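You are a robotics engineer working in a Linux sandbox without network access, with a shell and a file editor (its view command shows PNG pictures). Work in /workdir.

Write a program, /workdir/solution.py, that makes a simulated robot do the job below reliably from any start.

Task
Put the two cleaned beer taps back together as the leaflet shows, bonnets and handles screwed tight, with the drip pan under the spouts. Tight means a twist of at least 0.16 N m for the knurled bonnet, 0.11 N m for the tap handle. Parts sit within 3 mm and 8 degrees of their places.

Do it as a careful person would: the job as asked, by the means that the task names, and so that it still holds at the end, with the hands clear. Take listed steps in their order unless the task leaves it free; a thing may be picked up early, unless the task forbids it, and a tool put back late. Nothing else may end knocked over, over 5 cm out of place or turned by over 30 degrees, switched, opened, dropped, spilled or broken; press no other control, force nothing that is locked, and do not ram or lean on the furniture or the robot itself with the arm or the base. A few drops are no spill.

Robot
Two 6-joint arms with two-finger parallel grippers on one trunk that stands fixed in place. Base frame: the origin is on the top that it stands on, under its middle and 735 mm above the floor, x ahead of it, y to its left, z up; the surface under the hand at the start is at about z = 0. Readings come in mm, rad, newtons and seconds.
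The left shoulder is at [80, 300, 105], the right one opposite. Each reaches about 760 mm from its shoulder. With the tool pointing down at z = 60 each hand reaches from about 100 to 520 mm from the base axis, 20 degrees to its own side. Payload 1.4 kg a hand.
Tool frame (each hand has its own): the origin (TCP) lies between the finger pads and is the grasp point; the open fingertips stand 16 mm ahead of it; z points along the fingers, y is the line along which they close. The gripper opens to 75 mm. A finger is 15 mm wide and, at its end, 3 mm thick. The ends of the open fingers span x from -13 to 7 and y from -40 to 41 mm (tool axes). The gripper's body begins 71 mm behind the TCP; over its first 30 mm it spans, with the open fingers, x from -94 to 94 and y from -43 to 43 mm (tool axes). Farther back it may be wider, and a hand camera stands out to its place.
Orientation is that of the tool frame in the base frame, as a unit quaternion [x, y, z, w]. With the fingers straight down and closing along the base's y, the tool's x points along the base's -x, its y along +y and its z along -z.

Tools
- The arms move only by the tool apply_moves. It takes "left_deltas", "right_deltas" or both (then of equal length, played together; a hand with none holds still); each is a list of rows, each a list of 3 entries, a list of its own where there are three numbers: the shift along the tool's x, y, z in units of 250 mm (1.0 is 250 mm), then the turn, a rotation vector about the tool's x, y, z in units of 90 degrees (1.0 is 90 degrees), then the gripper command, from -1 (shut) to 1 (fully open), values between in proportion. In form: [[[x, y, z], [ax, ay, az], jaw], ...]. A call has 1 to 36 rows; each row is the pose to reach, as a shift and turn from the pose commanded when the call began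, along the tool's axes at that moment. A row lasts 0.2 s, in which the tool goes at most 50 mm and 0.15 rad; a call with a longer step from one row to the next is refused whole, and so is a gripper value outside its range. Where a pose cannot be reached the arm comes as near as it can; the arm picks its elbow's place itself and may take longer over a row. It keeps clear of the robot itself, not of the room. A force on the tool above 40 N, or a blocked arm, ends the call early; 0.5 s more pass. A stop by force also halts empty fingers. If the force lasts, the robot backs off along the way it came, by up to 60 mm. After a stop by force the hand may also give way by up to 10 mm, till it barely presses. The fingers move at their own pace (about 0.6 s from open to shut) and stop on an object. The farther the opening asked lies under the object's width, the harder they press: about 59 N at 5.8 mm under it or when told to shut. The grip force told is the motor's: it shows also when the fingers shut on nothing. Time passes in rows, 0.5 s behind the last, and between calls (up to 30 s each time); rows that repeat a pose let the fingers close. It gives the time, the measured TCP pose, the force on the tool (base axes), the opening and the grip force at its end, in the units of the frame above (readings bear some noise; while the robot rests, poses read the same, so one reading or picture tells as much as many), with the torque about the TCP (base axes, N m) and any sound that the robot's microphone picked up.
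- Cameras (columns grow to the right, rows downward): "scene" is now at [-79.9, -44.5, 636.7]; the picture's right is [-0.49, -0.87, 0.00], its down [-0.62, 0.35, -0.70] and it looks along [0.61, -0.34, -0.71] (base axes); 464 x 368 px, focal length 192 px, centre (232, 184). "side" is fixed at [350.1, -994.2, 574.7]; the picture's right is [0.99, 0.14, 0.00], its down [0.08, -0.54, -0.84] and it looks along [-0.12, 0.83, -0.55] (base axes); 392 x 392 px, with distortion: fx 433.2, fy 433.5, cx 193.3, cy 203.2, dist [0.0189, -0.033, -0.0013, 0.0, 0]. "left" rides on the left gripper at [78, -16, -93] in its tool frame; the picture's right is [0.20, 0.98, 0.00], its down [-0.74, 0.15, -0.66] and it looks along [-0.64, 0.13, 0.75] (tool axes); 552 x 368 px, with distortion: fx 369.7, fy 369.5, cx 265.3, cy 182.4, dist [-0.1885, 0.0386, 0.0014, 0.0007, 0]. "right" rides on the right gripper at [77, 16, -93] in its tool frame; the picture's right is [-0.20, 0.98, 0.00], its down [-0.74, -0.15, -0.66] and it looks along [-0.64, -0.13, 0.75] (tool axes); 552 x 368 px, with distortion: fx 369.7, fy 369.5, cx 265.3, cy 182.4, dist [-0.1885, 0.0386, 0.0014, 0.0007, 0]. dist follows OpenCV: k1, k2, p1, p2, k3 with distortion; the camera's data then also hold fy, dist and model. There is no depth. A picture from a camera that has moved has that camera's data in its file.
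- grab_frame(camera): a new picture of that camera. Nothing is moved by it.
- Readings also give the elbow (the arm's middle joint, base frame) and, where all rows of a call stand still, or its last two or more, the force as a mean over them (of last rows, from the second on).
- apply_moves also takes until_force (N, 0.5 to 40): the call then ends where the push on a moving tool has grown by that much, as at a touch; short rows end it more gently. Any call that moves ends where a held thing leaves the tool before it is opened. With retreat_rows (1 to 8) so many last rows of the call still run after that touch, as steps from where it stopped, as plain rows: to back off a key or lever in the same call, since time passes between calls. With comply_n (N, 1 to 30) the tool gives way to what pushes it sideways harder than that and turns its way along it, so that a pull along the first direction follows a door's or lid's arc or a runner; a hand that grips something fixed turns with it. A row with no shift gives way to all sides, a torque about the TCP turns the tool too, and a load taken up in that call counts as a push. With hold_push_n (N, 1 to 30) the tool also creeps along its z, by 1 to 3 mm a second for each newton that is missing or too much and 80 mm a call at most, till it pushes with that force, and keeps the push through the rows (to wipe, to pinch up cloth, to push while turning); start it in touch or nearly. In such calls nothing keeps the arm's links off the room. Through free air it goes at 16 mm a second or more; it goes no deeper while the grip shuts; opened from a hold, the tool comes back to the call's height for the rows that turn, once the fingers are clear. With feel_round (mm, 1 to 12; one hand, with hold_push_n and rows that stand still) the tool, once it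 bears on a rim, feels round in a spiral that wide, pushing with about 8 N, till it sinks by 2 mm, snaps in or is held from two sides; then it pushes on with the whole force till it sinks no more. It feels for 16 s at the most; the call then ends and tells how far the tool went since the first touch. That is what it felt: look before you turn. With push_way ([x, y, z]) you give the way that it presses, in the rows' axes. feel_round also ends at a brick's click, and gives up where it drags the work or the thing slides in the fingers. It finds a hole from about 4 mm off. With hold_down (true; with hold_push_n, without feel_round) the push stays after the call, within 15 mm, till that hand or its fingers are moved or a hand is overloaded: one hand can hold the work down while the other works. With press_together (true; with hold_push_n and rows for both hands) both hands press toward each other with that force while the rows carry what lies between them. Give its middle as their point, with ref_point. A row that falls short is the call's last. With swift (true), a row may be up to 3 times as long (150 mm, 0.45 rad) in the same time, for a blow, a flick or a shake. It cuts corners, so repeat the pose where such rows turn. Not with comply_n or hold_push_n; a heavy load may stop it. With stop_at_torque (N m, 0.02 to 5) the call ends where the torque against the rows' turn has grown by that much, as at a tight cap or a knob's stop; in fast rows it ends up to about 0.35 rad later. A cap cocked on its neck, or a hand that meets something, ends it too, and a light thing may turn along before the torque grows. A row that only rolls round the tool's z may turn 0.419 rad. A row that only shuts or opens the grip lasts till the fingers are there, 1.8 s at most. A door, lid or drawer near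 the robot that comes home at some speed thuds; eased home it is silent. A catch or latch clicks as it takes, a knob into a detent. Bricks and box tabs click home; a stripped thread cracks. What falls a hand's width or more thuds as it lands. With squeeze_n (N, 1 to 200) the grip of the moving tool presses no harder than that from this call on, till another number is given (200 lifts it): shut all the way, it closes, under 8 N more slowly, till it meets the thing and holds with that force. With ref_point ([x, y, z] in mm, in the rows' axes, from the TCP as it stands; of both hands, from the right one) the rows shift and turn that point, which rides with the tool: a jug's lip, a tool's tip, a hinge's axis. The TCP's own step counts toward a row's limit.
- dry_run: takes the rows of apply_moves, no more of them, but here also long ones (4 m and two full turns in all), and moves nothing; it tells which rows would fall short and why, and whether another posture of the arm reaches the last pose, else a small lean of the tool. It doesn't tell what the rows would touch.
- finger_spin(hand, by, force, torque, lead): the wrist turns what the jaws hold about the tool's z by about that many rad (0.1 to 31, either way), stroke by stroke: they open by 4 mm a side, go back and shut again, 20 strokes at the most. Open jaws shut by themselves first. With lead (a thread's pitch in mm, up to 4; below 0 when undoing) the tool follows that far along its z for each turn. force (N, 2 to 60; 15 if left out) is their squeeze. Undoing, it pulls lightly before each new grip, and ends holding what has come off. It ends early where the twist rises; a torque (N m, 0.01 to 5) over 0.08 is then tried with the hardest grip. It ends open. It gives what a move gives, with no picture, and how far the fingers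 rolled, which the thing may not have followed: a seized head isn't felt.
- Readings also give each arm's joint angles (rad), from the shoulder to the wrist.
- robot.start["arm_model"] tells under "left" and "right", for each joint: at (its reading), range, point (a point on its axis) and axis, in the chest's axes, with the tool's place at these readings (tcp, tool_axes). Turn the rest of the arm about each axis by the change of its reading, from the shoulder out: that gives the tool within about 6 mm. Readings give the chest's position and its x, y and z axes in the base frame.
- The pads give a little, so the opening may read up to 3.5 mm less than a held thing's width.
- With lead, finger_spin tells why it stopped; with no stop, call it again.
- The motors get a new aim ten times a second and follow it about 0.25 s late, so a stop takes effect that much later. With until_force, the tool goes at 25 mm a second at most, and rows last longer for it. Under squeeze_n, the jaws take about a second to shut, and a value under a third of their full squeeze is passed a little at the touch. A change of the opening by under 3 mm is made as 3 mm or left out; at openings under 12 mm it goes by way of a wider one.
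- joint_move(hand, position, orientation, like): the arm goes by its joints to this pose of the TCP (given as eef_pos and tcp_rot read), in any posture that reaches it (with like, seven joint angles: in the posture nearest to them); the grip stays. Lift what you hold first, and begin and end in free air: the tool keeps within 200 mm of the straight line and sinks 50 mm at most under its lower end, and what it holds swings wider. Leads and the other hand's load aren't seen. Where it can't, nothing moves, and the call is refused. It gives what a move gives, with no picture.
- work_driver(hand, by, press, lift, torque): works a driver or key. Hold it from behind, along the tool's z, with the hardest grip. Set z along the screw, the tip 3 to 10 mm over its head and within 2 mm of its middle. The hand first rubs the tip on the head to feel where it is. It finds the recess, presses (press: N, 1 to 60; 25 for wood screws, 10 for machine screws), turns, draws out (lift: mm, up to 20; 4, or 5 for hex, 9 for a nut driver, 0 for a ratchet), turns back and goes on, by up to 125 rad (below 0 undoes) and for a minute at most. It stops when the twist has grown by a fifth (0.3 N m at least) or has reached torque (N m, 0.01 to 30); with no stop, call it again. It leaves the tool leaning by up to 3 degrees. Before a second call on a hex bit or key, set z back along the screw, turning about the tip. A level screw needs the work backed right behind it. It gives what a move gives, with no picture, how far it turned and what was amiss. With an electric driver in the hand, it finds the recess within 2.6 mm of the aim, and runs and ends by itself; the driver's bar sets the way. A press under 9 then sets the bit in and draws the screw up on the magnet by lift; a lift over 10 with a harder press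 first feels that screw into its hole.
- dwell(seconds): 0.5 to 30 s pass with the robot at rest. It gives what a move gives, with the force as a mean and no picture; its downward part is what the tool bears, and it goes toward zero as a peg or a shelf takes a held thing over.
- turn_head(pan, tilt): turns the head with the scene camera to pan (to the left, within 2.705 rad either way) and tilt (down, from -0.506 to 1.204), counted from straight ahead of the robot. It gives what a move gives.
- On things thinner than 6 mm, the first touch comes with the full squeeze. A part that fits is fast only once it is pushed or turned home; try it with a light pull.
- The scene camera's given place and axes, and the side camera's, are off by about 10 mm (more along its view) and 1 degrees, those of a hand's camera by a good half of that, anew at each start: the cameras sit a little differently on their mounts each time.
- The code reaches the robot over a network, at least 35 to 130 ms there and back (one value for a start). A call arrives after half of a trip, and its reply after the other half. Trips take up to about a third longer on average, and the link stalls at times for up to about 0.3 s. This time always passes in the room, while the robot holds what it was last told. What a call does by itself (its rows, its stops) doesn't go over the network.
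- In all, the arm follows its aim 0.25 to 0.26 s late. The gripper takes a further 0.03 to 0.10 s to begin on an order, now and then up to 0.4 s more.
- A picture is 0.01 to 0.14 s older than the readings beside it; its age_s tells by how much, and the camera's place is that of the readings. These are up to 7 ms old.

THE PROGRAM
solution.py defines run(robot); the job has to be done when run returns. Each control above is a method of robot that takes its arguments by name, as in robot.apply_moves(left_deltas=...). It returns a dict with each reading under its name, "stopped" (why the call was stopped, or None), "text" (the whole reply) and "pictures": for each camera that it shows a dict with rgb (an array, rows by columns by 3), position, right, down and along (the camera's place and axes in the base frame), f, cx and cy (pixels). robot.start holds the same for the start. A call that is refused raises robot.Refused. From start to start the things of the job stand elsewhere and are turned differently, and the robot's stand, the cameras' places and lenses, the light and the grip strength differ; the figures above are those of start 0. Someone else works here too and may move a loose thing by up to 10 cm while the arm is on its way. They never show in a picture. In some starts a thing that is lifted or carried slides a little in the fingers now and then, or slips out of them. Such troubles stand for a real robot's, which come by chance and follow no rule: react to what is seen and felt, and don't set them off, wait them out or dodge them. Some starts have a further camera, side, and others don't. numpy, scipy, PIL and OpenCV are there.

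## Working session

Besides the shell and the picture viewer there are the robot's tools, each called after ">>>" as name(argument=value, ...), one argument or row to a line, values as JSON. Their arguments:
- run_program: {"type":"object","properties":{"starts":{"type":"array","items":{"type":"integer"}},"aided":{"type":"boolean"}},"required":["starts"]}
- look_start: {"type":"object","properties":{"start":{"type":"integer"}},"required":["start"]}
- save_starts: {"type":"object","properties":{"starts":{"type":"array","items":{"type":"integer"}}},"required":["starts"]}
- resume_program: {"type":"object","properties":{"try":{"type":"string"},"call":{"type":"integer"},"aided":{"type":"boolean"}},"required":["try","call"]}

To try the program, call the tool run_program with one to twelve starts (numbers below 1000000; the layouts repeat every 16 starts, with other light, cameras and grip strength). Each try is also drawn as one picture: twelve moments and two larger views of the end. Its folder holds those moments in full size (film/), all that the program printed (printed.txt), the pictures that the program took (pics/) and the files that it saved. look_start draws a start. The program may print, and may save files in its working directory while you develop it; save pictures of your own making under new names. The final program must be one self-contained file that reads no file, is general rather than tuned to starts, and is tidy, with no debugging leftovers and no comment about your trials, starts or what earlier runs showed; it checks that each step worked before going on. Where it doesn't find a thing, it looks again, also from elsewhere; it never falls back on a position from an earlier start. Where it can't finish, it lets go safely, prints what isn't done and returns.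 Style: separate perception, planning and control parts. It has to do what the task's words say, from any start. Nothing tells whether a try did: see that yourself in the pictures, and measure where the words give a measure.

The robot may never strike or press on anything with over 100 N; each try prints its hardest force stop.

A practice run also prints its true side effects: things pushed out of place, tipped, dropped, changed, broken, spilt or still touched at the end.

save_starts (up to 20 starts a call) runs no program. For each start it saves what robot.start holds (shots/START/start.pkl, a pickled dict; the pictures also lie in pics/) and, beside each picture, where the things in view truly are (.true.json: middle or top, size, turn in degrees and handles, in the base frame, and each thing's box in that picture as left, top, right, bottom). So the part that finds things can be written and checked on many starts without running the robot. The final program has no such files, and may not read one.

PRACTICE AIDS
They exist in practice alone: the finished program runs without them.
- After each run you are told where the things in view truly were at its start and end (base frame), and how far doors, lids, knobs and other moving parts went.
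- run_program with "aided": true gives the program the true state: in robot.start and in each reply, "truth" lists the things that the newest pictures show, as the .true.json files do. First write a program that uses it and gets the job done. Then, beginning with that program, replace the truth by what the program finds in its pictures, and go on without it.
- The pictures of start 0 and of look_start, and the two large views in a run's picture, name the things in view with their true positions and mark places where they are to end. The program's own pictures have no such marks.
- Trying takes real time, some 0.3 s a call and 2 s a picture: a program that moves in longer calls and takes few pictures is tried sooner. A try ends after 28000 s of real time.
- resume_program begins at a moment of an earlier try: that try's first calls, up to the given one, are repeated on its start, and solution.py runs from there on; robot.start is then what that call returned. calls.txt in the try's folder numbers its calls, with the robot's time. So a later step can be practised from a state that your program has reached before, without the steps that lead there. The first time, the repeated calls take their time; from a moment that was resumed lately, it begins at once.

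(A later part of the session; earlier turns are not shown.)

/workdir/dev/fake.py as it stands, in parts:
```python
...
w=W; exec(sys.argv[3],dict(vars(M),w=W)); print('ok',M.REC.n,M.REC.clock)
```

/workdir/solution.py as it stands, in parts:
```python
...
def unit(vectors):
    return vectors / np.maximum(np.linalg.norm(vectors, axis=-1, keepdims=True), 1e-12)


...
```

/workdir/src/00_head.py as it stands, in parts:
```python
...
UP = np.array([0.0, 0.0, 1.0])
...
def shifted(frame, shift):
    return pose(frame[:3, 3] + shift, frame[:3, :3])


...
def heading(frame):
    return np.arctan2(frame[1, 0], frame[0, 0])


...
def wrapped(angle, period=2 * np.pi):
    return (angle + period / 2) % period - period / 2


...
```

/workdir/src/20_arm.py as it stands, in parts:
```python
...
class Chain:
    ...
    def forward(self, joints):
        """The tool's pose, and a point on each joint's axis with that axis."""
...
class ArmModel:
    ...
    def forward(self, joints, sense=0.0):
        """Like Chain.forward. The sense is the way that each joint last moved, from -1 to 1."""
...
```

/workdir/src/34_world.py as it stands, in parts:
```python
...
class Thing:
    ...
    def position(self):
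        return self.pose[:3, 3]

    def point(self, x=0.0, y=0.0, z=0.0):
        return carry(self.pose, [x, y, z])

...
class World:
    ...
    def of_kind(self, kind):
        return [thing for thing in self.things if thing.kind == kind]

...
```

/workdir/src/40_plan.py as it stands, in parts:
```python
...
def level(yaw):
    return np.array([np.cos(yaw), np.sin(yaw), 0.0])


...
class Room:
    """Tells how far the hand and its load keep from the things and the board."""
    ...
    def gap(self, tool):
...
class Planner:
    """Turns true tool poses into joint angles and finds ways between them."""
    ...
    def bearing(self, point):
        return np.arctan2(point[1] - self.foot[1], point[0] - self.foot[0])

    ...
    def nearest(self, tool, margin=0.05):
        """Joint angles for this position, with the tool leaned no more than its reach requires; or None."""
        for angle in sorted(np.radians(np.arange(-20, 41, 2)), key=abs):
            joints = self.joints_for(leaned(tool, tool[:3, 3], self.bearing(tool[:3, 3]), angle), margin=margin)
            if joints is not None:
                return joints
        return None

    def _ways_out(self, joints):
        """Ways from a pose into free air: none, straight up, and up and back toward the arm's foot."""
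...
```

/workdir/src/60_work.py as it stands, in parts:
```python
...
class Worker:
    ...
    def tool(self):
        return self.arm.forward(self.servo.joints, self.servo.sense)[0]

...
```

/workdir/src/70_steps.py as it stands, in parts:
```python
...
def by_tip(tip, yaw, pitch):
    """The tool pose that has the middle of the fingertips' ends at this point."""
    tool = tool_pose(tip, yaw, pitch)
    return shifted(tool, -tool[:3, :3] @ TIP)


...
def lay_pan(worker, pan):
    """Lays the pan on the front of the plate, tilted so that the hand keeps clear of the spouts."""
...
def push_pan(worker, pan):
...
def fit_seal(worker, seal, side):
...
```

```bash
cd /workdir && cat src/36_search.py src/40_plan.py src/50_servo.py
```

```text
# ======================================================================================
# Perception: searching by colour
# ======================================================================================

def ramp(values, low, high):
    return np.clip((values - low) / (high - low), 0, 1)


def sample(image, picture, pixels, covered=None):
    """The image's values at these pixels; NaN where they can't be seen."""
    columns, rows = np.moveaxis(np.clip(pixels + 0.5, 0, picture.size - 1).astype(int), -1, 0)
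    seen = picture.holds(pixels, 1)
    if covered is not None:
        seen &= ~covered[rows, columns]
    values = image[rows, columns]
    return np.where(seen.reshape(seen.shape + (1,) * (values.ndim - seen.ndim)), values, np.nan)


def mean_seen(values, share=0.6):
    """The mean over the last axis; NaN where too few values were seen."""
    count = np.isfinite(values).sum(-1)
    return np.where(count >= share * values.shape[-1], np.nansum(values, -1) / np.maximum(count, 1), np.nan)


def board_grid(board, step, margin=0.0):
    half = np.array(BOARD_SIZE[:2]) / 2 + margin
    return carry(board, grid(np.arange(-half[0], half[0], step), np.arange(-half[1], half[1], step)))


def colour_cues(picture, camera, board, covered=None):
    """Maps from 0 to 1 of the things' colours, judged against the grey of the board."""
    logs = np.log(picture.sharp + 6)
    greys = sample(logs, picture, picture.project(camera, board_grid(board, 8, -25)), covered)
    greys = greys[np.isfinite(greys[:, 0])]
    if len(greys) < 10:
        return None
    logs = logs - np.median(greys, axis=0)
    light, red, yellow = logs.mean(2), logs[..., 0] - logs[..., 1], logs[..., 1] - logs[..., 2]
    return {
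        "red": ramp(red - np.maximum(yellow, 0), 0.35, 0.65),
        "white": ramp(light, 0.15, 0.35) * ramp(red + yellow, 0.55, 0.4),
        "brass": ramp(yellow - 0.5 * red, 0.35, 0.55),
        "dark wood": ramp(red, 0.2, 0.32) * ramp(red, 0.85, 0.65) * ramp(yellow - red, 0.1, -0.02) * ramp(light, 0.1, -0.15),
        "light wood": ramp(yellow, 0.12, 0.22) * ramp(red, 0.05, 0.13) * ramp(yellow, 0.7, 0.5) * ramp(light, -0.6, -0.3),
        "dark": ramp(light, -0.4, -0.8) * ramp(np.hypot(red, yellow), 0.3, 0.2),
        "grey": ramp(np.hypot(red, yellow), 0.2, 0.1) * ramp(light, 0.45, 0.25) * ramp(light, -1.3, -0.9),
    }


def best_places(scores, places, least, apart, most=4):
    scores, found = np.nan_to_num(scores, nan=-1.0), []
    while len(found) < most and len(scores) and scores.max() > least:
        best = scores.argmax()
        found.append((scores[best], places[best]))
        scores = np.where(np.linalg.norm(places - places[best], axis=1) < apart, -1.0, scores)
    return found


def contrast(cue, picture, camera, places, inside, outside, covered=None):
    """For a shape at each place: how much more of the cue lies on its inside points than on those around it."""
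    means = [mean_seen(sample(cue, picture, picture.project(camera, places[:, None] + points), covered)) for points in (inside, outside)]
    return means[0] - means[1]


def find_board_and_stand(picture):
    """The rough poses of the board and the stand in the work frame, from an overview picture; or None."""
    camera = shifted(picture.told_pose, -UP * BOARD_SIZE[2])
    logs = np.log(cv2.GaussianBlur(picture.rgb, (0, 0), 1.2) + 6)
    greyness = np.clip(logs[..., 2] - logs[..., 0], -0.6, 0.1)

    def border(inset):
        x, y = np.array(BOARD_SIZE[:2]) / 2 - inset
        return np.vstack([grid([-x, x], np.linspace(-y, y, 9)), grid(np.linspace(-x, x, 6)[1:-1], [-y, y])])

    def best_pose(cue, places, yaws, inside, outside):
        scores = np.array([contrast(cue, picture, camera, places, carry(upright(0, yaw), inside), carry(upright(0, yaw), outside)) for yaw in yaws])
        yaw, place = np.unravel_index(np.nan_to_num(scores, nan=-1.0).argmax(), scores.shape)
        return scores[yaw, place], upright(places[place], yaws[yaw])

    yaws = np.radians(np.arange(-48, 49, 6))
    _, board = best_pose(greyness, grid(np.arange(200, 601, 20), np.arange(-600, 601, 20)), yaws, border(30), border(-30))
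    near = np.arange(-32, 33, 4)
    score, board = best_pose(greyness, board[:3, 3] + grid(near, near), heading(board) + np.radians(np.arange(-6, 7)), border(8), border(-8))
    cues = colour_cues(picture, camera, board)
    if not score > 0.1 or cues is None:
        return None
    places = board_grid(board, 3, -50)
    brass = np.vstack([grid([55], np.linspace(-68, 68, 8), 100), np.linspace([50, 0, 30], [50, 0, 75], 5)])
    places = places[mean_seen(sample(cues["brass"], picture, picture.project(camera, places[:, None] + brass))) > 0.25]
    score, stand = best_by_edges(picture, camera, "stand", places, heading(board) + np.radians(np.arange(-30, 31, 3)))
    return (board, stand) if score > 0.2 else None


def best_by_edges(picture, camera, kind, places, yaws, covered=None):
    """The score and the pose, among these places and headings, at which a thing's edges suit the picture best."""
    best = (0.0, None)
    middle = places.mean(0) if len(places) else None
    for yaw in yaws if len(places) else ():
        frame = upright(middle, yaw)
        eye = carry(inverse(frame), camera[:3, 3])
        points, tangents = (np.vstack(each) for each in zip(*[solid.edges(eye, 3.0) for solid in SOLIDS[kind]]))
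        shown = ~np.any([solid.hides(points, eye) for solid in SOLIDS[kind]], axis=0)
        thinned = slice(None, None, max(1, shown.sum() // 120))
        points, tangents = points[shown][thinned] @ frame[:3, :3].T, unit(tangents[shown][thinned]) @ frame[:3, :3].T
        pixels = picture.project(camera, places[:, None] + points)
        normals = (picture.project(camera, places[:, None] + points + tangents) - pixels)[..., ::-1] * [1, -1]
        scores = picture.edge_score(pixels, normals, covered)
        if scores.max() > best[0]:
            best = (scores.max(), upright(places[scores.argmax()], yaw))
    return best


# For each small part: its colour, points within it, points on the board around it, and the height of its base.
PATTERNS = {
    "seal": ("red", circle(7.4, 3.5), circle(17, 0), PEG_TOP),
    "ring": ("white", circle(6.7, 5.5), circle(17, 0), PEG_TOP),
    "bonnet": ("brass", np.vstack([circle(13, 19), circle(13, 3)]), circle(32, 8), 0.0),
    "holder": ("light wood", np.vstack([circle(11.5, 15), circle(10, 3)]), circle(26, 7), 0.0),
    "handle": ("dark wood", np.vstack([circle(6, z, 4) for z in (26, 36, 46, 56)]), circle(22, 4), 0.0),
}


def candidates(kind, view, camera, board, cues):
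    """The poses at which the picture may show a thing of this kind, the likeliest first."""
    def share(colour, points):
        pixels = view.picture.project(camera, places[:, None] + points)
        return mean_seen(sample(cues[colour], view.picture, pixels, view.covered))

    if kind == "pan":
        places = board_grid(board, 3, 5)
        places = places[share("dark", circle(14, 12)) > 0.25]
        places = places[share("grey", circle(48, 5)) > 0.4]
        score, frame = best_by_edges(view.picture, camera, kind, places, np.radians(np.arange(-90, 90, 4)), view.covered)
        return [frame] if score > 0.4 else []
    colour, inside, outside, height = PATTERNS[kind]
    places = board_grid(board, 2.5, 10) + UP * height
    places = places[share(colour, inside[::3]) > 0.3]
    places = places[share("grey", outside) > 0.55]
    scores = share(colour, inside) - share(colour, outside)
    if kind == "handle":
        ferrule = share("brass", circle(5, 6, 6))
        scores = np.minimum(scores, ferrule) + 0.1 * (scores + ferrule)
    return [upright(place) for _, place in best_places(scores, places, 0.45, 25)]


def discover(world, view, board, kinds):
    """Searches the view for things of these kinds: a known one gains a sighting, a new one joins the world."""
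    camera = world.camera(view)
    cues = colour_cues(view.picture, camera, board, view.covered)
    if cues is None:
        return
    for stand in world.of_kind("stand"):
        steel = silhouette(view.picture, camera, [carry(stand.pose, solid.corners()) for solid in SOLIDS["stand"]], 2)
        for colour in set(cues) - {"red", "grey"}:
            cues[colour][steel] = 0

    def neighbours(position, reach):
        return [thing for thing in world.things if np.linalg.norm((thing.position - position)[:2]) < reach]

    for kind in kinds:
        for frame in candidates(kind, view, camera, board, cues):
            known = [thing for thing in neighbours(frame[:3, 3], 15) if thing.kind == kind and thing.shows()]
            if not known:
                height = 4.0 if kind in ("seal", "ring") else STANDING[0]
                new = world.add(Thing(kind, frame), (4, 4, height, *STANDING[1:], 0.06 if kind == "pan" else 1e-3))
                world.observe(view, [new])
                rivals = [thing for thing in neighbours(new.position, 15) if thing is not new and thing.shows()]
                if new.shows() and new.match > 0.6 and not rivals:
                    known = [new]
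                else:
                    world.remove(new)
            for thing in known:
                thing.sightings += 1


# ======================================================================================
# Planning
# ======================================================================================

def tool_pose(position, yaw, pitch):
    """The tool pointing down, its fingertips swung forward by the pitch, facing along the yaw."""
    return pose(position, rotation(UP * yaw) @ rotation([0, -pitch, 0]) @ np.diag([-1.0, 1.0, -1.0]))


def level(yaw):
    return np.array([np.cos(yaw), np.sin(yaw), 0.0])


SKINS = {kind: np.vstack([solid.skin() for solid in solids]) for kind, solids in SOLIDS.items()}
TRAVEL_GAP = 14.0


def leaned(tool, pivot, bearing, angle):
    """The tool swung about the pivot so that it points farther out along the bearing."""
    return turned(tool, pivot, -angle * level(bearing + np.pi / 2))


def holding(load, tool, position, axis=UP):
    """The tool pose nearest to the given one that has its load at this position, along this axis."""
    present = (tool @ load.pose)[:3, 2]
    tool = turned(tool, tool[:3, 3], unit(cross(present, axis)) * np.arccos(np.clip(present @ axis, -1, 1)))
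    return shifted(tool, position - carry(tool, load.position))


class Room:
    """Tells how far the hand and its load keep from the things and the board."""

    def __init__(self, things, opening, load=None):
        self.points = np.vstack([carry(thing.pose, SKINS[thing.kind]) for thing in things])
        pieces = finger_hulls(opening) + [WRIST.corners(), HAND_CAMERA.corners()] + (load.hulls() if load else [])
        pieces += [(FINGER_BASE.corners() + [0, opening / 2, 0]) * [1, side, 1] for side in (1, -1)]
        self.corners = np.vstack(pieces)
        self.pieces = [(piece.min(0) - 30, piece.max(0) + 30, np.unique(ConvexHull(piece).equations.round(3), axis=0)) for piece in pieces]

    def gap(self, tool):
        local = carry(inverse(tool), self.points)
        local = local[(np.abs(local) < 220).all(1)]
        gap = min(30.0, carry(tool, self.corners)[:, 2].min())
        for low, high, faces in self.pieces:
            near = local[((local > low) & (local < high)).all(1)]
            if len(near):
                gap = min(gap, (near @ faces[:, :3].T + faces[:, 3]).max(1).min())
        return gap


class Planner:
    """Turns true tool poses into joint angles and finds ways between them."""

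    def __init__(self, world):
        self.world, self.arm, self.chain = world, world.arm, world.arm.chain
        self.foot = self.chain.pivots[0] * [1, 1, 0]

    def bearing(self, point):
        return np.arctan2(point[1] - self.foot[1], point[0] - self.foot[0])

    def joints_for(self, tool, guess=None, margin=0.025):
        """The joint angles for this pose, or None if it is out of reach."""
        if guess is None:
            bearing = self.bearing(tool[:3, 3])
            roll = wrapped(bearing - np.arctan2(tool[1, 1], tool[0, 1]) + np.pi / 2)
            guess = self.arm.USUAL_POSTURE + [bearing, 0, 0, 0, 0, roll]
        joints = self.chain.solve(tool, guess, self.arm.forward)
        return joints if joints is not None and self.chain.margin(joints) >= margin and self._spares_itself(joints) else None

    def _spares_itself(self, joints):
        tool, pivots, _ = self.chain.forward(joints)
        trunk = np.vstack([np.linspace(self.foot, pivots[1], 5), np.linspace(pivots[1], pivots[2], 12)])
        return np.linalg.norm(trunk - carry(tool, self.arm.mount[:3, 3]), axis=1).min() > 90

    def nearest(self, tool, margin=0.05):
        """Joint angles for this position, with the tool leaned no more than its reach requires; or None."""
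        for angle in sorted(np.radians(np.arange(-20, 41, 2)), key=abs):
            joints = self.joints_for(leaned(tool, tool[:3, 3], self.bearing(tool[:3, 3]), angle), margin=margin)
            if joints is not None:
                return joints
        return None

    def _ways_out(self, joints):
        """Ways from a pose into free air: none, straight up, and up and back toward the arm's foot."""
        tool = self.arm.forward(joints)[0]
        outward = level(self.bearing(tool[:3, 3]))
        back = -outward * max(0.0, (tool[:3, 3] - self.foot) @ outward - 200)
        lists = [[UP * rise] for rise in (25, 60, 100, 150, 200)]
        lists += [[UP * rise, UP * rise + back] for rise in (25, 70, 120)] + [[back], [back, back + UP * 110]]
        ways = [[self.nearest(shifted(tool, shift)) for shift in shifts] for shifts in lists]
        return [[joints]] + [[joints] + way for way in ways if all(stop is not None for stop in way)]

    def route(self, start, goal, room):
        """The shortest clear way between two postures, as a list of postures after the first."""
        ends = [self.arm.forward(joints)[0] for joints in (start, goal)]
        end_gaps, known = [room.gap(end) - 1.5 for end in ends], {}

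        def clear(first, second):
            key = (id(first), id(second))
            if key not in known:
                steps = np.linspace(first, second, 2 + int(np.abs(second - first).max() / 0.03))
                tools = (self.arm.forward(joints)[0] for joints in steps)
                known[key] = all(room.gap(tool) >= min(TRAVEL_GAP, *(gap + 0.15 * np.linalg.norm((tool - end)[:3, 3]) for gap, end in zip(end_gaps, ends)))
                                 for tool in tools)
            return known[key]

        if clear(start, goal):
            return [goal]
        ways_in = self._ways_out(goal)
        ways = [out + back[::-1] for out in self._ways_out(start) for back in ways_in]
        for way in sorted(ways, key=lambda way: np.abs(np.diff(way, axis=0) * [1.5, 1.5, 1, 0.5, 0.5, 0.3]).max(1).sum()):
            if all(clear(first, second) for first, second in zip(way, way[1:])):
                return way[1:]
        raise Trouble("there is no clear way")

    def least_pitch(self, tools_at, wish):
        """The smallest pitch from the wish on at which all of tools_at(pitch) are within reach."""
        for pitch in wish + np.radians(np.arange(0, 40)):
            if all(self.joints_for(tool, margin=0.045) is not None for tool in tools_at(pitch)):
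                return pitch
        raise Trouble("a place is out of reach")

    def survey(self, board, stand):
        """Poses for looking over the board, from the stand outward to either end."""
        ends = sorted(self.bearing(carry(board, [0, side * BOARD_SIZE[1] / 2, 0])) for side in (1, -1))
        middle = self.bearing(stand[:3, 3])
        outward = [np.linspace(middle, end, 4)[1:] for end in (ends[1] - 0.1, ends[0] + 0.05)]
        stops = [(middle, 205, 16), (middle, 165, 6)]
        for bearings in outward:
            stops += [(bearing, 205, 18) for bearing in bearings] + [(bearing + 0.1, 165, 6) for bearing in bearings[::-1]]
        return [tool_pose(self.foot + 215 * level(bearing) + UP * height, bearing, np.radians(pitch)) for bearing, height, pitch in stops]


# ======================================================================================
# Control: the arm
# ======================================================================================

FRICTION = np.array([0.006, 0.016, 0.017, 0.015, 0.012, 0.013])
SHAKE_SIGNS = np.array([1, 1, -1, 1, -1, 1])
MOST_ROWS = 36


class Servo:
    """Drives one arm by joint angles. Each joint trails its command by its friction."""

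    def __init__(self, robot, hand, chain):
        self.robot, self.hand, self.chain = robot, hand, chain
        self.command, self.joints, self.sense = chain.rest.copy(), chain.rest.copy(), np.zeros(6)
        self.reply, self.jaw, self.squeeze = robot.start, FULL_OPENING, 200

    def reading(self, name):
        return np.array(self.reply[f"{self.hand}_{name}"])

    @property
    def opening(self):
        return float(self.reading("opening"))

    def told_tool(self):
        return pose(self.reading("eef_pos"), Rotation.from_quat(self.reading("tcp_rot")).as_matrix())

    def _take(self, reply):
        self.reply = reply
        told = self.reading("joint angles")[JOINTS]
        joints = self.chain.solve(self.told_tool(), told)
        joints = told if joints is None or np.abs(joints - told).max() > 0.01 else joints
        self.sense = np.clip(self.sense + (joints - self.joints) / 0.003, -1, 1)
        self.joints = joints

    def play(self, commands, jaws=None, **options):
        """Sends joint commands, one a row, with the finger openings to go with them."""
        commands = np.clip(commands, self.chain.low + 0.002, self.chain.high - 0.002)
        jaws = np.clip(np.broadcast_to(self.jaw if jaws is None else jaws, len(commands)), 0, FULL_OPENING)
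        for first in range(0, len(commands), MOST_ROWS):
            back, rows = inverse(self.chain.forward(self.command)[0]), []
            for command, jaw in zip(commands[first:first + MOST_ROWS], jaws[first:]):
                step = back @ self.chain.forward(command)[0]
                rows.append([(step[:3, 3] / 250).tolist(), (rotation_vector(step[:3, :3]) / (np.pi / 2)).tolist(), 2 * jaw / FULL_OPENING - 1])
            self._take(self.robot.apply_moves(**{f"{self.hand}_deltas": rows}, squeeze_n=self.squeeze, **options))
            self.command, self.jaw = command, float(jaw)
            if self.reply["stopped"]:
                self.command = self.joints.copy()
                raise Trouble(f"the arm stopped: {self.reply['stopped']}")

    def leading(self, path):
        """The commands that draw the joints along a path against their friction."""
        commands, expected = [], self.joints.copy()
        for joints in path:
            way = joints - expected
            moving = np.abs(way) > 0.001
            commands.append(joints + FRICTION * np.sign(way) * moving)
            expected = np.where(moving, joints, expected)
        return np.array(commands)

    def stepped(self, waypoints, pace):
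        """A path through the waypoints in rows of at most this pace in mm, and a turn to match."""
        path, last = [], self.joints
        for joints in waypoints:
            step = twist_between(self.chain.forward(last)[0], self.chain.forward(joints)[0])
            turn = max(np.linalg.norm(step[3:]), np.abs(joints - last).max())
            count = int(max(np.linalg.norm(step[:3]) / pace, turn / min(0.07, pace / 250))) + 1
            path += [last + (joints - last) * (i + 1) / count for i in range(count)]
            last = joints

    def follow(self, waypoints, pace=20.0, jaw=None):
        self.play(self.leading(self.stepped(waypoints, pace)), jaw)

    def shake_to(self, target, chosen=1.0, strongest=1.6, rows=16):
        """Rocks the chosen joints about the target with a dying swing, so that friction leaves them near it."""
        swings = np.linspace(strongest, 0.8, rows) * (-1) ** (np.arange(rows) // 2)
        self.play(np.vstack([target + np.outer(swings, FRICTION * SHAKE_SIGNS * chosen), target]))
        self.sense = self.sense * (1 - chosen)

    def shake_along(self, path, chosen=1.0, strength=1.1):
        """Follows a path while rocking the chosen joints just enough to keep them from sticking."""
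        swings = strength * (-1) ** (np.arange(len(path)) // 2)
        self.play(np.vstack([path + np.outer(swings, FRICTION * SHAKE_SIGNS * chosen), path[-1]]))
        self.sense = self.sense * (1 - chosen)

    def grip(self, opening, force=200):
        self.squeeze = force
        self.play([self.command] * 3, opening)

    def picture(self, camera):
        return Picture(self.robot.grab_frame(camera=camera)["pictures"][camera])
```

```bash
cd /workdir && cat src/60_work.py src/70_steps.py dev/harness.py dev/e3.py dev/fake.py dev/sv.py dev/S.py dev/build.py dev/mont.py
```

```text
# ======================================================================================
# Control: looking, carrying and fitting
# ======================================================================================

PARTS = {"pan": 1, "bonnet": 2, "handle": 2, "holder": 2, "seal": 2, "ring": 2}


class Worker:
    """One arm with its camera, and what it knows of the work."""

    def __init__(self, robot):
        found = find_board_and_stand(Picture(robot.start["pictures"]["scene"]))
        if found is None:
            raise Trouble("the tap stand was not found")
        self.board, stand = found
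        hand = "right" if stand[1, 3] < 0 else "left"
        chain = Chain(robot.start, hand)
        self.servo = Servo(robot, hand, chain)
        first = Picture(robot.start["pictures"][hand])
        self.told_mount = inverse(self.servo.told_tool()) @ first.told_pose
        self.arm = ArmModel(chain, self.told_mount)
        self.world = World(self.arm)
        self.plan = Planner(self.world)
        self.stand = self.world.add(Thing("stand", stand), (15, 15, *STANDING, 0.05))
        self.riders, self.held = [], None

    def tool(self):
        return self.arm.forward(self.servo.joints, self.servo.sense)[0]

    def reach(self, tool, guess=None):
        joints = self.plan.joints_for(tool, guess)
        if joints is None:
            raise Trouble("a pose is out of reach")
        return joints

    def view(self):
        servo = self.servo
        picture = servo.picture(servo.hand)
        joints = servo.chain.solve(picture.told_pose @ inverse(self.told_mount), servo.joints)
        fingers = silhouette(picture, self.arm.mount, finger_hulls(servo.opening), 3)
        return View(picture, servo.joints if joints is None else joints, servo.sense, fingers)

    def look(self):
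        view = self.view()
        if self.held:
            self.held.observe(view, self.arm.mount)
        self.world.observe(view)
        return view

    # ---- moving

    def travel(self, tool, opening=None, pace=25.0):
        """Goes by a clear way to this position, leaning the tool more if its reach requires it."""
        goal = self.plan.nearest(tool, 0.03)
        if goal is None:
            raise Trouble("a place is out of reach")
        widest = max(self.servo.opening, opening or 0)
        self.servo.follow(self.plan.route(self.servo.joints, goal, Room(self.world.things, widest, self.held)), pace, opening)

    def line(self, tool, step, start=None):
        """The joint path of a straight move to this pose."""
        start = self.tool() if start is None else start
        twist, path = twist_between(start, tool), [self.servo.joints]
        count = 1 + int(max(np.linalg.norm(twist[:3]), 150 * np.linalg.norm(twist[3:])) / step)
        for i in range(count):
            path.append(self.reach(nudged(start, twist * (i + 1) / count), path[-1]))
        return np.array(path[1:])

    def slide(self, tool, step=4.0):
        self.servo.play(self.servo.leading(self.line(tool, step)))

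    def glide(self, tool, step=1.0):
        """A slow and exact straight move."""
        path = self.line(tool, step)
        self.servo.shake_along(np.vstack([path] + [path[-1]] * 3))

    def rates(self, point):
        """How a point of the tool frame moves per rad of each joint."""
        tool, pivots, axes = self.arm.forward(self.servo.joints, self.servo.sense)
        return joint_twists(pivots, axes, carry(tool, point))[:3]

    def trim(self, point, goal, across=0.35, height=0.8, tries=5):
        """Brings a point of the tool frame to the goal with the wrist and the shoulder alone."""
        for _ in range(tries):
            error, rates = goal - carry(self.tool(), point), self.rates(point)
            if np.linalg.norm(error[:2]) < across and abs(error[2]) < height:
                return
            change = np.zeros(6)
            change[[3, 4]] = np.linalg.solve(rates[:2, [3, 4]], error[:2])
            if abs((error - rates @ change)[2]) > height:
                change[[1, 3, 4]] = np.linalg.solve(rates[:, [1, 3, 4]], error)
            chosen = np.linalg.norm(rates * change, axis=0) > 0.5 * across
            self.servo.shake_to(self.servo.joints + change * chosen, chosen, 1.4, 10)

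    def settle(self, tool, point, across=0.35, height=0.8):
        self.servo.shake_to(self.reach(tool, self.servo.joints), rows=12)
        self.trim(point, carry(tool, point), across, height)

    def dip(self, point, depth, step=0.6):
        """Lowers a point of the tool frame with the shoulder alone, so that no other joint slips."""
        change = -depth / self.rates(point)[2, 1]
        shares = np.linspace(0, 1, 2 + int(abs(depth) / step))
        self.servo.play(self.servo.joints + np.outer(shares * change + np.sign(change) * FRICTION[1], np.eye(6)[1]))

    def above(self, tool, point, gap):
        """The pose from which a dip by the gap leads to this one."""
        joints = self.reach(tool)
        _, pivots, axes = self.arm.forward(joints)
        joints[1] += gap / joint_twists(pivots, axes, carry(tool, point))[2, 1]
        return self.arm.forward(joints)[0]

    # ---- finding

    def calibrate_mount(self):
        shots = []
        for opening in (FULL_OPENING, 15, 45):
            self.servo.grip(opening)
            shots.append((self.servo.picture(self.servo.hand), self.servo.opening))
        mount = find_mount(shots, self.told_mount)
        if mount is None:
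            raise Trouble("the fingers do not show in the hand camera")
        self.arm.mount = mount

    def survey(self):
        stops = self.plan.survey(self.board, self.stand.pose)
        swing = self.plan.bearing(self.tool()[:3, 3]) - self.plan.bearing(stops[0][:3, 3])
        self.travel(turned(stops[0], self.plan.foot, UP * swing))
        self.calibrate_mount()
        for index, stop in enumerate(stops):
            self.travel(stop, FULL_OPENING, 30)
            view = self.look()
            if index:
                discover(self.world, view, self.board, PARTS)
        for kind, number in PARTS.items():
            for thing in sorted(self.world.of_kind(kind), key=lambda thing: -thing.sightings)[number:]:
                self.world.remove(thing)

    # ---- taking and leaving

    def take(self, part, grasp_for, opening, force, clear_height, across=0.5):
        """Grips a part. grasp_for(part) gives the tool's pose; clear_height is where the open fingers pass over it."""
        tip = np.array([0, 0, FINGERTIP])
        for rise, back in ((clear_height + 45, 25), (clear_height, 0)):
            grasp = grasp_for(part)
            self.travel(shifted(grasp, UP * rise + back * level(self.plan.bearing(part.position)) * (part.kind == "pan")), opening)
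            self.look()
        self.glide(grasp_for(part), 1.5)
        self.look()
        grasp = grasp_for(part)
        self.trim(tip, carry(grasp, tip), across, across)
        self.servo.grip(0, force)
        frame = inverse(self.tool()) @ part.pose
        grip_point = carry(frame, UP * ((carry(grasp, tip - UP * 4) - part.position) @ part.pose[:3, 2]))
        self.world.remove(part)
        self.held = Load(part.kind, shifted(frame, [0, -grip_point[1], 0]), grip_point * [1, 0, 1])
        self.look()

    def let_go(self, opening, frame=None, spread=(1, 1, 1, 0.03, 0.03, 0.02)):
        """Opens the fingers; the part joins those on the stand, at this pose or where it was held."""
        part = Thing(self.held.kind, self.tool() @ self.held.pose if frame is None else frame)
        self.servo.grip(opening)
        self.held = None
        self.riders.append(self.world.add(part, spread, self.stand))
        return part


# ======================================================================================
# The steps of the leaflet
# ======================================================================================

TIP = np.array([0.0, 0.0, FINGERTIP])


def by_tip(tip, yaw, pitch):
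    """The tool pose that has the middle of the fingertips' ends at this point."""
    tool = tool_pose(tip, yaw, pitch)
    return shifted(tool, -tool[:3, :3] @ TIP)


def neck_top(worker, side):
    return worker.stand.point(NECK_X, side * NECK_Y, NECK_TOP)


def lay_pan(worker, pan):
    """Lays the pan on the front of the plate, tilted so that the hand keeps clear of the spouts."""
    def grasp_for(pan):
        bearing = worker.plan.bearing(pan.position)
        return by_tip(pan.point(z=7), bearing + wrapped(heading(pan.pose) - bearing, np.pi), 0)

    def laid(shift=(0, 0, 0)):
        tilt, middle = np.radians(25), -74
        frame = pose((middle, 0, PLATE_TOP + (middle + 85) * np.tan(tilt) + 0.5), rotation([0, -tilt, 0]))
        options = [worker.stand.pose @ shifted(frame, shift) @ upright(0, yaw) @ inverse(worker.held.pose) for yaw in (np.pi / 2, -np.pi / 2)]
        return max(options, key=lambda tool: -tool[:3, 0] @ worker.stand.pose[:3, 1])

    worker.take(pan, grasp_for, 68, 25, 22, 1.0)
    worker.slide(shifted(worker.tool(), UP * 30))
    worker.look()
    worker.travel(laid((-45, 0, 25)), pace=15)
    worker.look()
    worker.slide(laid((-12, 0, 9)))
    worker.look()
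    worker.glide(laid())
    pan = worker.let_go(57, worker.stand.pose @ upright((-74, 0, PLATE_TOP), np.pi / 2), (4, 1.5, 0.3, 0.01, 0.01, 0.03))
    tool = worker.tool()
    worker.slide(shifted(tool, -40 * tool[:3, 2] - 12 * worker.stand.pose[:3, 0]))
    return pan


def push_pan(worker, pan):
    def pushing(x, z=PLATE_TOP + 9):
        return by_tip(worker.stand.point(x - 5, 0, z - 4), heading(worker.stand.pose), np.radians(40))

    worker.travel(pushing(-125, 75), 40)
    worker.look()
    front = carry(inverse(worker.stand.pose), pan.position)[0] - PAN_SIZE[1] / 2
    worker.travel(pushing(front - 12, PLATE_TOP + 11), 14)
    worker.glide(pushing(RAIL_BACK - PAN_SIZE[1] + 4, PLATE_TOP + 11), 1.5)
    worker.slide(pushing(-105, 45))
    worker.world.remove(pan)
    pan.pose = worker.stand.pose @ upright((RAIL_BACK - PAN_SIZE[1] / 2, 0, PLATE_TOP), np.pi / 2)
    worker.world.add(pan, (2, 1.5, 0.2, 0.005, 0.005, 0.02), worker.stand)
    worker.world.loosen(worker.stand, (0.5, 0.5, 0, 0, 0, 0.003), worker.riders)
    worker.travel(pushing(-105, 90), 60)
    worker.look()


def fit_seal(worker, seal, side):
    plan = worker.plan
    yaw = plan.bearing(neck_top(worker, side))
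    pitch = plan.least_pitch(lambda pitch: [by_tip(neck_top(worker, side) + UP * 8, yaw, pitch)], np.radians(4))
    worker.take(seal, lambda seal: by_tip(seal.point(z=1.2), plan.bearing(seal.position), pitch), 30, 3, 12, 0.4)
    worker.slide(shifted(worker.tool(), UP * 20))
    worker.look()

    def seated(rise):
        return holding(worker.held, tool_pose(0, yaw, pitch), neck_top(worker, side) + UP * rise)

    worker.travel(shifted(seated(30), -35 * level(yaw)))
    worker.look()
    worker.travel(seated(12), pace=10)
    worker.look()
    point = worker.held.position
    worker.settle(worker.above(seated(0), point, 4), point, 1.0, 1.5)
    worker.look()
    point = worker.held.position
    worker.trim(point, carry(worker.above(seated(0), point, 4), point), 0.3)
    worker.dip(point, 5.5)
    worker.look()
    seal = worker.let_go(26, upright(neck_top(worker, side) - UP * (NECK_TOP - SOCKET_FLOOR)))
    worker.travel(shifted(worker.tool(), UP * 25 + 30 * level(yaw)), 50)
    worker.look()
    return seal


# ---- dev harness
import pickle,time,sys,traceback
np.set_printoptions(precision=1,suppress=True,linewidth=200)
class Rec:
    def __init__(s,robot):
        s._r=robot; s.start=robot.start; s.Refused=robot.Refused; s.n=0; s.log=[]; s.clock=0; s.truth=None
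    def __getattr__(s,n):
        if n.startswith('_'): raise AttributeError(n)
        f=getattr(s._r,n)
        def g(**kw):
            s.n+=1; r=f(**kw); s.clock=r.get('clock',s.clock); s.truth=r.get('truth',s.truth)
            if n not in ('grab_frame','dry_run'):
                if 'reach' in r['text'] or r['stopped'] or 'sound' in r['text'] or 'heard' in r['text']: say('!!',n,r['stopped'],[l for l in r['text'].split('\n') if not l.startswith(('left_','right','chest','head','clock'))])
            s.log.append((s.n,n,{k:v for k,v in r.items() if k!='pictures' and not k.startswith('left')}))
            return r
        return g
    def __getstate__(s): return dict(n=s.n)
REC=None; TRACE=open('trace.txt','w'); NV=[0]
def say(*a):
    print(f'[{REC.n}|{REC.clock:.0f}]',*a,file=TRACE,flush=True)
def save_view(w,view,tag=''):
    pic=view.picture; cam=w.world.camera(view); NV[0]+=1
    d=dict(jpg=cv2.imencode('.png',pic.rgb.astype('u1'))[1],lens=(pic.focal,pic.centre,pic.distortion),cam=cam,mount=w.arm.mount,tool=w.arm.forward(view.joints,view.sense)[0],opening=w.servo.opening,
           things=[(t.kind,t.pose) for t in w.world.things],held=getattr(w,'held',None) and (w.held.kind,w.held.pose),n=REC.n,tag=tag)
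    pickle.dump(d,open(f'view{REC.n:04d}.pkl','wb'))
_look=Worker.look
def look(w,*a,**k):
    before=w.tool(); v=_look(w,*a,**k); e=twist_between(before,w.tool())*[1,1,1,1e3,1e3,1e3]
    h=getattr(w,'held',None)
    say('look',w.tool()[:3,3],'corr',e,' '.join(f'{t.kind[:2]}{t.match*100:.0f}' for t in w.world.things if t.seen>=10),*(['held',h.position,np.degrees(h.pose[:3,2]),round(h.match,2),h.seen] if h else []))
    save_view(w,v); return v
Worker.look=look
def checkpoint(w,name):
    pickle.dump(w.__dict__ and dump_state(w),open(f'ck_{name}.pkl','wb')); say('CHECKPOINT',name,'call',REC.n); print('ck',name,REC.n)
def dump_state(o,memo=None):
    memo={} if memo is None else memo
    if id(o) in memo: return memo[id(o)]
    if isinstance(o,Rec): return ('@robot',)
    if type(o).__name__ in globals() and isinstance(globals()[type(o).__name__],type) and hasattr(o,'__dict__') and type(o).__module__==Rec.__module__:
        r=memo[id(o)]={'@class':type(o).__name__}; r.update({k:dump_state(v,memo) for k,v in o.__dict__.items()}); return r
    if isinstance(o,list): return [dump_state(v,memo) for v in o]
    if isinstance(o,dict): return {k:dump_state(v,memo) for k,v in o.items() if k!='pictures'}
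    return o
def load_state(o,memo=None):
    memo={} if memo is None else memo
    if id(o) in memo: return memo[id(o)]
    if isinstance(o,tuple) and len(o)==1 and o[0]=='@robot': return REC
    if isinstance(o,dict) and '@class' in o:
        r=memo[id(o)]=object.__new__(globals()[o['@class']]); r.__dict__.update({k:load_state(v,memo) for k,v in o.items() if k!='@class'}); return r
    if isinstance(o,list): return [load_state(v,memo) for v in o]
    if isinstance(o,dict): return {k:load_state(v,memo) for k,v in o.items()}
    return o
def restore(run,name):
    return load_state(pickle.load(open(f'/workdir/runs/{run}/ck_{name}.pkl','rb')))
def run(robot):
    global REC
    REC=Rec(robot); t0=time.time()
    try: main(REC)
    except Exception: say(traceback.format_exc()); print(traceback.format_exc()[-900:])
    finally: pickle.dump(REC.log,open('log.pkl','wb')); print('real',round(time.time()-t0),'cpu',round(time.process_time()),'calls',REC.n)
def _wrap(cls,name,after):
    f=getattr(cls,name)
    def g(s,*a,**k):
        n=REC.n; r=f(s,*a,**k); after(s,REC.n-n,*a,**k); return r
    setattr(cls,name,g)
_wrap(Worker,'trim',lambda w,n,point,goal,*a,**k: say('trim',n,np.round(goal-carry(w.tool(),point),2).tolist()))
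_wrap(Worker,'glide',lambda w,n,tool,*a,**k: say('glide err',twist_between(w.tool(),tool)*[1,1,1,1e3,1e3,1e3],'F',w.servo.reading('ft_force')))
_wrap(Worker,'dip',lambda w,n,point,depth,*a,**k: say('dip',depth,'at',carry(inverse(w.stand.pose)@w.tool(),point),'F',w.servo.reading('ft_force')))
_wrap(Servo,'grip',lambda s,n,*a,**k: say('grip',a,s.opening,s.reading('finger_force')))
def main(robot):
    w=Worker(robot); w.survey(); checkpoint(w,'survey')
    def rel(t): f=inverse(w.stand.pose)@t.pose; return f[:3,3],np.degrees([heading(f),lean(f)])
    pan=lay_pan(w,w.world.of_kind('pan')[0]); checkpoint(w,'laid'); push_pan(w,pan); say('pan',*rel(pan)); checkpoint(w,'pan')
    for side,seal in zip((-1,1),sorted(w.world.of_kind('seal'),key=lambda t:t.position[1])):
        fit_seal(w,seal,side); checkpoint(w,f'seal{side}')
"""kinematic dry run of solution.py's main from a checkpoint (no pictures)"""
import sys,pickle,os,numpy as np
os.makedirs('/workdir/tmp/fake',exist_ok=True); os.chdir('/workdir/tmp/fake'); sys.path.insert(0,'/workdir')
import solution as M
from scipy.spatial.transform import Rotation
class Fake:
    Refused=Exception
    def __init__(s): s.start={}; s.t=0
    def apply_moves(s,right_deltas,**k):
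        S=W.servo; T0=S.chain.forward(S.command)[0]; last=T0; q=S.command
        for r in right_deltas:
            T=T0@M.pose(np.array(r[0])*250,M.rotation(np.array(r[1])*np.pi/2)); d=M.twist_between(last,T); assert np.linalg.norm(d[:3])<50 and np.linalg.norm(d[3:])<.15,d; last=T
        q=S.chain.solve(T,q); q=np.clip(S.joints,q-M.FRICTION,q+M.FRICTION) if np.abs(q-S.joints).max()>.03 else q; T=S.chain.forward(q)[0]; s.t+=.2*len(right_deltas)+.5; o=(r[2]+1)*37.5
        return {'text':'','stopped':None,'clock':s.t,'right_eef_pos':T[:3,3],'right_tcp_rot':Rotation.from_matrix(T[:3,:3]).as_quat(),'right_joint angles':np.insert(q,2,0),'right_opening':o if o>1 else 17,'right_finger_force':0,'right_ft_force':np.zeros(3),'right_torque':np.zeros(3)}
M.REC=M.Rec(Fake()); W=M.restore(sys.argv[1],sys.argv[2]); W.riders=getattr(W,'riders',[]); W.held=getattr(W,'held',None); W.servo.chain.high[2]=M.ELBOW_LIMIT
M.Worker.look=lambda w,*a:None
w=W; exec(sys.argv[3],dict(vars(M),w=W)); print('ok',M.REC.n,M.REC.clock)
"""show saved views: sv.py run cols scale idx[,idx..] [crop x0,y0,x1,y1 in flipped px] [plain]"""
from S import *
import glob
def load(run,n):
    d=pickle.load(open(f'runs/{run}/view{n:04d}.pkl','rb')); f,c,k=d['lens']
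    d['pic']=Picture(dict(rgb=cv2.imdecode(d['jpg'],1),f=f[0],fy=f[1],cx=c[0],cy=c[1],dist=k,right=d['cam'][:3,0],down=d['cam'][:3,1],along=d['cam'][:3,2],position=d['cam'][:3,3])); return d
def views(run): return [int(f[-8:-4]) for f in sorted(glob.glob(f'runs/{run}/view*.pkl'))]
def show(run,n,s,crop=None,plain=False):
    d=load(run,n); pic=d['pic']; cov=silhouette(pic,d['mount'],finger_hulls(d['opening']),1); th=list(d['things'])
    if d['held']: th.append((d['held'][0],d['cam']@inverse(d['mount'])@d['held'][1]))
    o=outline_of(pic,d['cam'],th,cov,spacing=5); im=overlay(pic,[] if plain else o.pixels,s,True,[(255,0,255) if d['held'] and k==len(th)-1 else (0,255,0) for k in o.owners],.75)
    if crop=='tip':
        u=pic.size-1-pic.project(d['mount'],np.array([0,0,18.])); crop=[u[0]-90,u[1]-70,u[0]+90,u[1]+80]
    if crop=='tall':
        u=pic.size-1-pic.project(d['mount'],np.array([0,0,18.])); crop=[u[0]-90,68,u[0]+90,368]
    if crop: c=(np.array(crop)*s).astype(int); im=im[max(c[1],0):c[3],max(c[0],0):c[2]].copy()
    cv2.putText(im,str(n),(5,22),0,.8,(0,255,255),2); return im
if __name__=='__main__':
    run=sys.argv[1]; V=views(run); idx=eval('['+sys.argv[4]+']'); idx=[V[i] if i<0 else i for i in idx]; crop=sys.argv[5] if len(sys.argv)>5 else 'all'
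    mont([show(run,n,float(sys.argv[3]),None if crop=='all' else crop if crop in('tip','tall') else eval(crop),len(sys.argv)>6) for n in idx],int(sys.argv[2]),1)
"""dev: loads src/*.py into this namespace"""
import glob as _g,pickle,sys,time,json,os
for _f in sorted(_g.glob('/workdir/src/*.py')): exec(compile(open(_f).read(),_f,'exec'))
from mont import mont
np.set_printoptions(precision=2,suppress=True,linewidth=200)
def overlay(pic,pixels,s=2,flip=False,cols=None,gamma=1.0):
    im=cv2.resize((255*(pic.rgb[:,:,::-1]/255)**gamma).astype('u1'),None,fx=s,fy=s,interpolation=cv2.INTER_CUBIC)
    for i,v in enumerate(pixels): cv2.circle(im,tuple(((v+.5)*s*4-2).astype(int).tolist()),3,(0,255,0) if cols is None else cols[i],-1,cv2.LINE_AA,2)
    return im[::-1,::-1].copy() if flip else im
"""concatenate src into a module; usage: build.py out [extra files]"""
import glob,sys
def source(extra=()):
    return ''.join(open(f).read() for f in sorted(glob.glob('/workdir/src/*.py'))+list(extra)).rstrip()+'\n'
if __name__=='__main__':
    open(sys.argv[1],'w').write(source(sys.argv[2:]))
import sys,cv2,numpy as np,glob,os
def mont(files,cols=3,scale=1.0,out='tmp/m.png'):
    ims=[]
    for f in files:
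        im=cv2.imread(f) if isinstance(f,str) else f
        im=cv2.resize(im,None,fx=scale,fy=scale,interpolation=cv2.INTER_CUBIC if scale>1 else cv2.INTER_AREA)
        if isinstance(f,str): cv2.putText(im,os.path.basename(f)[:-4],(5,15),0,0.5,(0,255,0),1)
        ims.append(im)
    H=max(i.shape[0] for i in ims);W=max(i.shape[1] for i in ims)
    ims=[cv2.copyMakeBorder(i,0,H-i.shape[0],0,W-i.shape[1],0) for i in ims]
    while len(ims)%cols: ims.append(np.zeros_like(ims[0]))
    cv2.imwrite(out,np.vstack([np.hstack(ims[i:i+cols]) for i in range(0,len(ims),cols)]))
if __name__=='__main__':
    mont(sys.argv[3:],int(sys.argv[1]),float(sys.argv[2]))
```

```bash
cd /workdir && cat > tmp/dbg.py <<'EOF'
pan=w.world.of_kind('pan')[0]
print([(t.kind,t.position.round(1)) for t in w.world.things])
b=w.plan.bearing(pan.position)
g=by_tip(pan.point(z=7), b + wrapped(heading(pan.pose) - b, np.pi), 0)
T=shifted(g,UP*67+25*level(b))
goal=w.plan.nearest(T,.03); room=Room(w.world.things,75)
print(w.servo.joints,goal,w.tool()[:3,3],T[:3,3])
for q in np.linspace(w.servo.joints,goal,12):
    t=w.arm.forward(q)[0]; print(t[:3,3],room.gap(t))
EOF
python dev/fake.py 010_start0 survey "exec(open('/workdir/tmp/dbg.py').read())"
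```

```text
[('stand', array([ 367.4, -272.3,    0. ])), ('bonnet', array([ 345.8, -507. ,   -0. ])), ('holder', array([ 347.9, -105.9,   -0. ])), ('holder', array([ 342.2, -426.6,   -0. ])), ('seal', array([ 267.2, -425.1,    7.7])), ('ring', array([ 265.9, -490.4,    7.6])), ('bonnet', array([354.2, -25.9,  -0. ])), ('handle', array([ 426.6, -468.3,   -0. ])), ('handle', array([433.4, -67.4,   0. ])), ('ring', array([274. , -39.6,   7.7])), ('seal', array([ 272.5, -104.9,    8.5])), ('pan', array([ 332.7, -578.4,    0. ]))]
[-0.1 -0.1  1.7  1.4  1.5 -0. ] [-0.7  0.7  0.9  1.5  1.5 -0.7] [ 274.5 -331.1  164.3] [ 350.2 -596.3   90. ]
[ 274.7 -330.1  164.2] 13.33859470810949
[ 290.5 -347.9  165.2] 10.901548024282341
[ 305.1 -367.5  164.5] 18.338221033772733
[ 318.4 -388.7  162.3] 29.34286010848615
[ 330.1 -411.5  158.5] 30.0
[ 339.9 -435.7  153.1] 30.0
[ 347.7 -461.1  146.2] 30.0
[ 353.2 -487.3  137.8] 30.0
[ 356.3 -514.3  127.9] 25.923771836762803
[ 356.9 -541.6  116.6] 30.0
[ 354.9 -569.   103.9] 30.0
[ 350.2 -596.3   90. ] 30.0
ok 0 0
```

```bash
cd /workdir && cat > tmp/dbg.py <<'EOF'
pan=w.world.of_kind('pan')[0]
_r=Planner.route
def route(s,start,goal,room):
    print('route',s.arm.forward(start)[0][:3,3],s.arm.forward(goal)[0][:3,3],[room.gap(s.arm.forward(q)[0]) for q in (start,goal)])
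    try: r=_r(s,start,goal,room)
    except Trouble:
        for q in np.linspace(start,goal,12):
            t=w.arm.forward(q)[0]; print(t[:3,3],room.gap(t))
        for way in s._ways_out(start): print([(w.arm.forward(q)[0][:3,3],round(room.gap(w.arm.forward(q)[0]))) for q in way])
        raise
    print('   ->',[s.arm.forward(q)[0][:3,3] for q in r]); return r
Planner.route=route
pan=lay_pan(w,pan); push_pan(w,pan)
for side,seal in zip((-1,1),sorted(w.world.of_kind('seal'),key=lambda t:t.position[1])): fit_seal(w,seal,side)
EOF
time python dev/fake.py 010_start0 survey "exec(open('/workdir/tmp/dbg.py').read(),globals())" 2>&1 | tail -50
```

```text
route [ 274.7 -330.1  164.2] [ 350.2 -596.3   90. ] [np.float64(13.33859470810949), 30.0]
   -> [array([ 274.7, -330.1,  189.2]), array([ 350.2, -596.3,   90. ])]
route [ 353.  -598.5   89.5] [ 332.7 -578.4   45. ] [30.0, np.float64(8.43336184905661)]
[ 353.  -598.5   89.5] 30.0
[ 351.8 -597.2   85.7] 30.0
[ 350.5 -595.8   81.8] 30.0
[ 349.  -594.4   77.8] 30.0
[ 347.4 -592.8   73.8] 30.0
[ 345.7 -591.    69.8] 30.0
[ 343.9 -589.2   65.8] 30.0
[ 341.9 -587.3   61.7] 9.65731903180044
[ 339.8 -585.2   57.5] 7.649071110599117
[ 337.6 -583.1   53.4] 4.142073837083316
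[ 335.2 -580.8   49.2] 6.249761033955323
[ 332.7 -578.4   45. ] 8.43336184905661
[(array([ 353. , -598.5,   89.5]), 30)]
[(array([ 353. , -598.5,   89.5]), 30), (array([ 353. , -598.5,  114.5]), 30)]
[(array([ 353. , -598.5,   89.5]), 30), (array([ 353. , -598.5,  149.5]), 30)]
[(array([ 353. , -598.5,   89.5]), 30), (array([ 353. , -598.5,  189.5]), 30)]
[(array([ 353. , -598.5,   89.5]), 30), (array([ 353. , -598.5,  239.5]), 30)]
[(array([ 353. , -598.5,   89.5]), 30), (array([ 353. , -598.5,  289.5]), 30)]
[(array([ 353. , -598.5,   89.5]), 30), (array([ 353. , -598.5,  114.5]), 30), (array([ 200.1, -442.6,  114.5]), 30)]
[(array([ 353. , -598.5,   89.5]), 30), (array([ 353. , -598.5,  159.5]), 30), (array([ 200.1, -442.6,  159.5]), 30)]
[(array([ 353. , -598.5,   89.5]), 30), (array([ 353. , -598.5,  209.5]), 30), (array([ 200.1, -442.6,  209.5]), 30)]
[(array([ 353. , -598.5,   89.5]), 30), (array([ 200.1, -442.6,   89.5]), 30)]
[(array([ 353. , -598.5,   89.5]), 30), (array([ 200.1, -442.6,   89.5]), 30), (array([ 200.1, -442.6,  199.5]), 30)]
Traceback (most recent call last):
  File "/workdir/dev/fake.py", line 17, in <module>
    w=W; exec(sys.argv[3],dict(vars(M),w=W)); print('ok',M.REC.n,M.REC.clock)
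         ~~~~^^^^^^^^^^^^^^^^^^^^^^^^^^^^^^^
  File "<string>", line 1, in <module>
  File "<string>", line 13, in <module>
  File "/workdir/solution.py", line 1413, in lay_pan
    worker.take(pan, grasp_for, 68, 25, 22, 1.0)
    ~~~~~~~~~~~^^^^^^^^^^^^^^^^^^^^^^^^^^^^^^^^^
  File "/workdir/solution.py", line 1362, in take
    self.travel(shifted(grasp, UP * rise + back * level(self.plan.bearing(part.position)) * (part.kind == "pan")), opening)
    ~~~~~~~~~~~^^^^^^^^^^^^^^^^^^^^^^^^^^^^^^^^^^^^^^^^^^^^^^^^^^^^^^^^^^^^^^^^^^^^^^^^^^^^^^^^^^^^^^^^^^^^^^^^^^^^^^^^^^^^
  File "/workdir/solution.py", line 1275, in travel
    self.servo.follow(self.plan.route(self.servo.joints, goal, Room(self.world.things, widest, self.held)), pace, opening)
                      ~~~~~~~~~~~~~~~^^^^^^^^^^^^^^^^^^^^^^^^^^^^^^^^^^^^^^^^^^^^^^^^^^^^^^^^^^^^^^^^^^^^^
  File "<string>", line 5, in route
  File "/workdir/solution.py", line 1104, in route
    raise Trouble("there is no clear way")
solution.Trouble: there is no clear way
real	0m7.398s
user	0m7.489s
sys	0m0.044s
```

```bash
cd /workdir && python - <<'EOF'
import re
p='src/40_plan.py'; s=open(p).read()
s=s.replace("""        self.pieces = [(piece.min(0) - 30, piece.max(0) + 30, np.unique(ConvexHull(piece).equations.round(3), axis=0)) for piece in pieces]
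""","""        self.pieces = []
        for piece in pieces:
            normals = np.unique(np.vstack([ConvexHull(piece).equations[:, :3], DIRECTIONS]).round(3), axis=0)
            self.pieces.append((piece.min(0) - 30, piece.max(0) + 30, normals, (piece @ normals.T).max(0)))
""")
s=s.replace("""        for low, high, faces in self.pieces:
""","""        for low, high, normals, extents in self.pieces:
""")
s=s.replace("(near @ faces[:, :3].T + faces[:, 3]).max(1).min()","(near @ normals.T - extents).max(1).min()")
s=s.replace("TRAVEL_GAP = 14.0\n","DIRECTIONS = unit(np.delete(np.indices((3, 3, 3)).reshape(3, -1).T - 1.0, 13, axis=0))\nTRAVEL_GAP = 14.0\n")
open(p,'w').write(s)
EOF
python dev/build.py solution.py dev/harness.py dev/e3.py; time python dev/fake.py 010_start0 survey "exec(open('/workdir/tmp/dbg.py').read(),globals())" 2>&1 | tail -50
```

```text
route [ 274.7 -330.1  164.2] [ 350.2 -596.3   90. ] [30.0, 30.0]
   -> [array([ 350.2, -596.3,   90. ])]
route [ 350.3 -596.1   90. ] [ 332.7 -578.4   45. ] [30.0, np.float64(14.121459868738949)]
   -> [array([ 332.7, -578.4,   45. ])]
route [ 333.1 -578.6   52.9] [ 238.9 -268.7   64.6] [np.float64(29.248065514991804), 30.0]
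   -> [array([ 333.1, -578.6,  152.9]), array([ 238.9, -268.7,  124.6]), array([ 238.9, -268.7,   64.6])]
Traceback (most recent call last):
  File "/workdir/dev/fake.py", line 17, in <module>
    w=W; exec(sys.argv[3],dict(vars(M),w=W)); print('ok',M.REC.n,M.REC.clock)
         ~~~~^^^^^^^^^^^^^^^^^^^^^^^^^^^^^^^
  File "<string>", line 1, in <module>
  File "<string>", line 13, in <module>
  File "/workdir/solution.py", line 1435, in push_pan
    worker.travel(pushing(-125, 75), 40)
    ~~~~~~~~~~~~~^^^^^^^^^^^^^^^^^^^^^^^
  File "/workdir/solution.py", line 1277, in travel
    raise Trouble("a place is out of reach")
solution.Trouble: a place is out of reach
real	0m1.645s
user	0m1.877s
sys	0m0.046s
```

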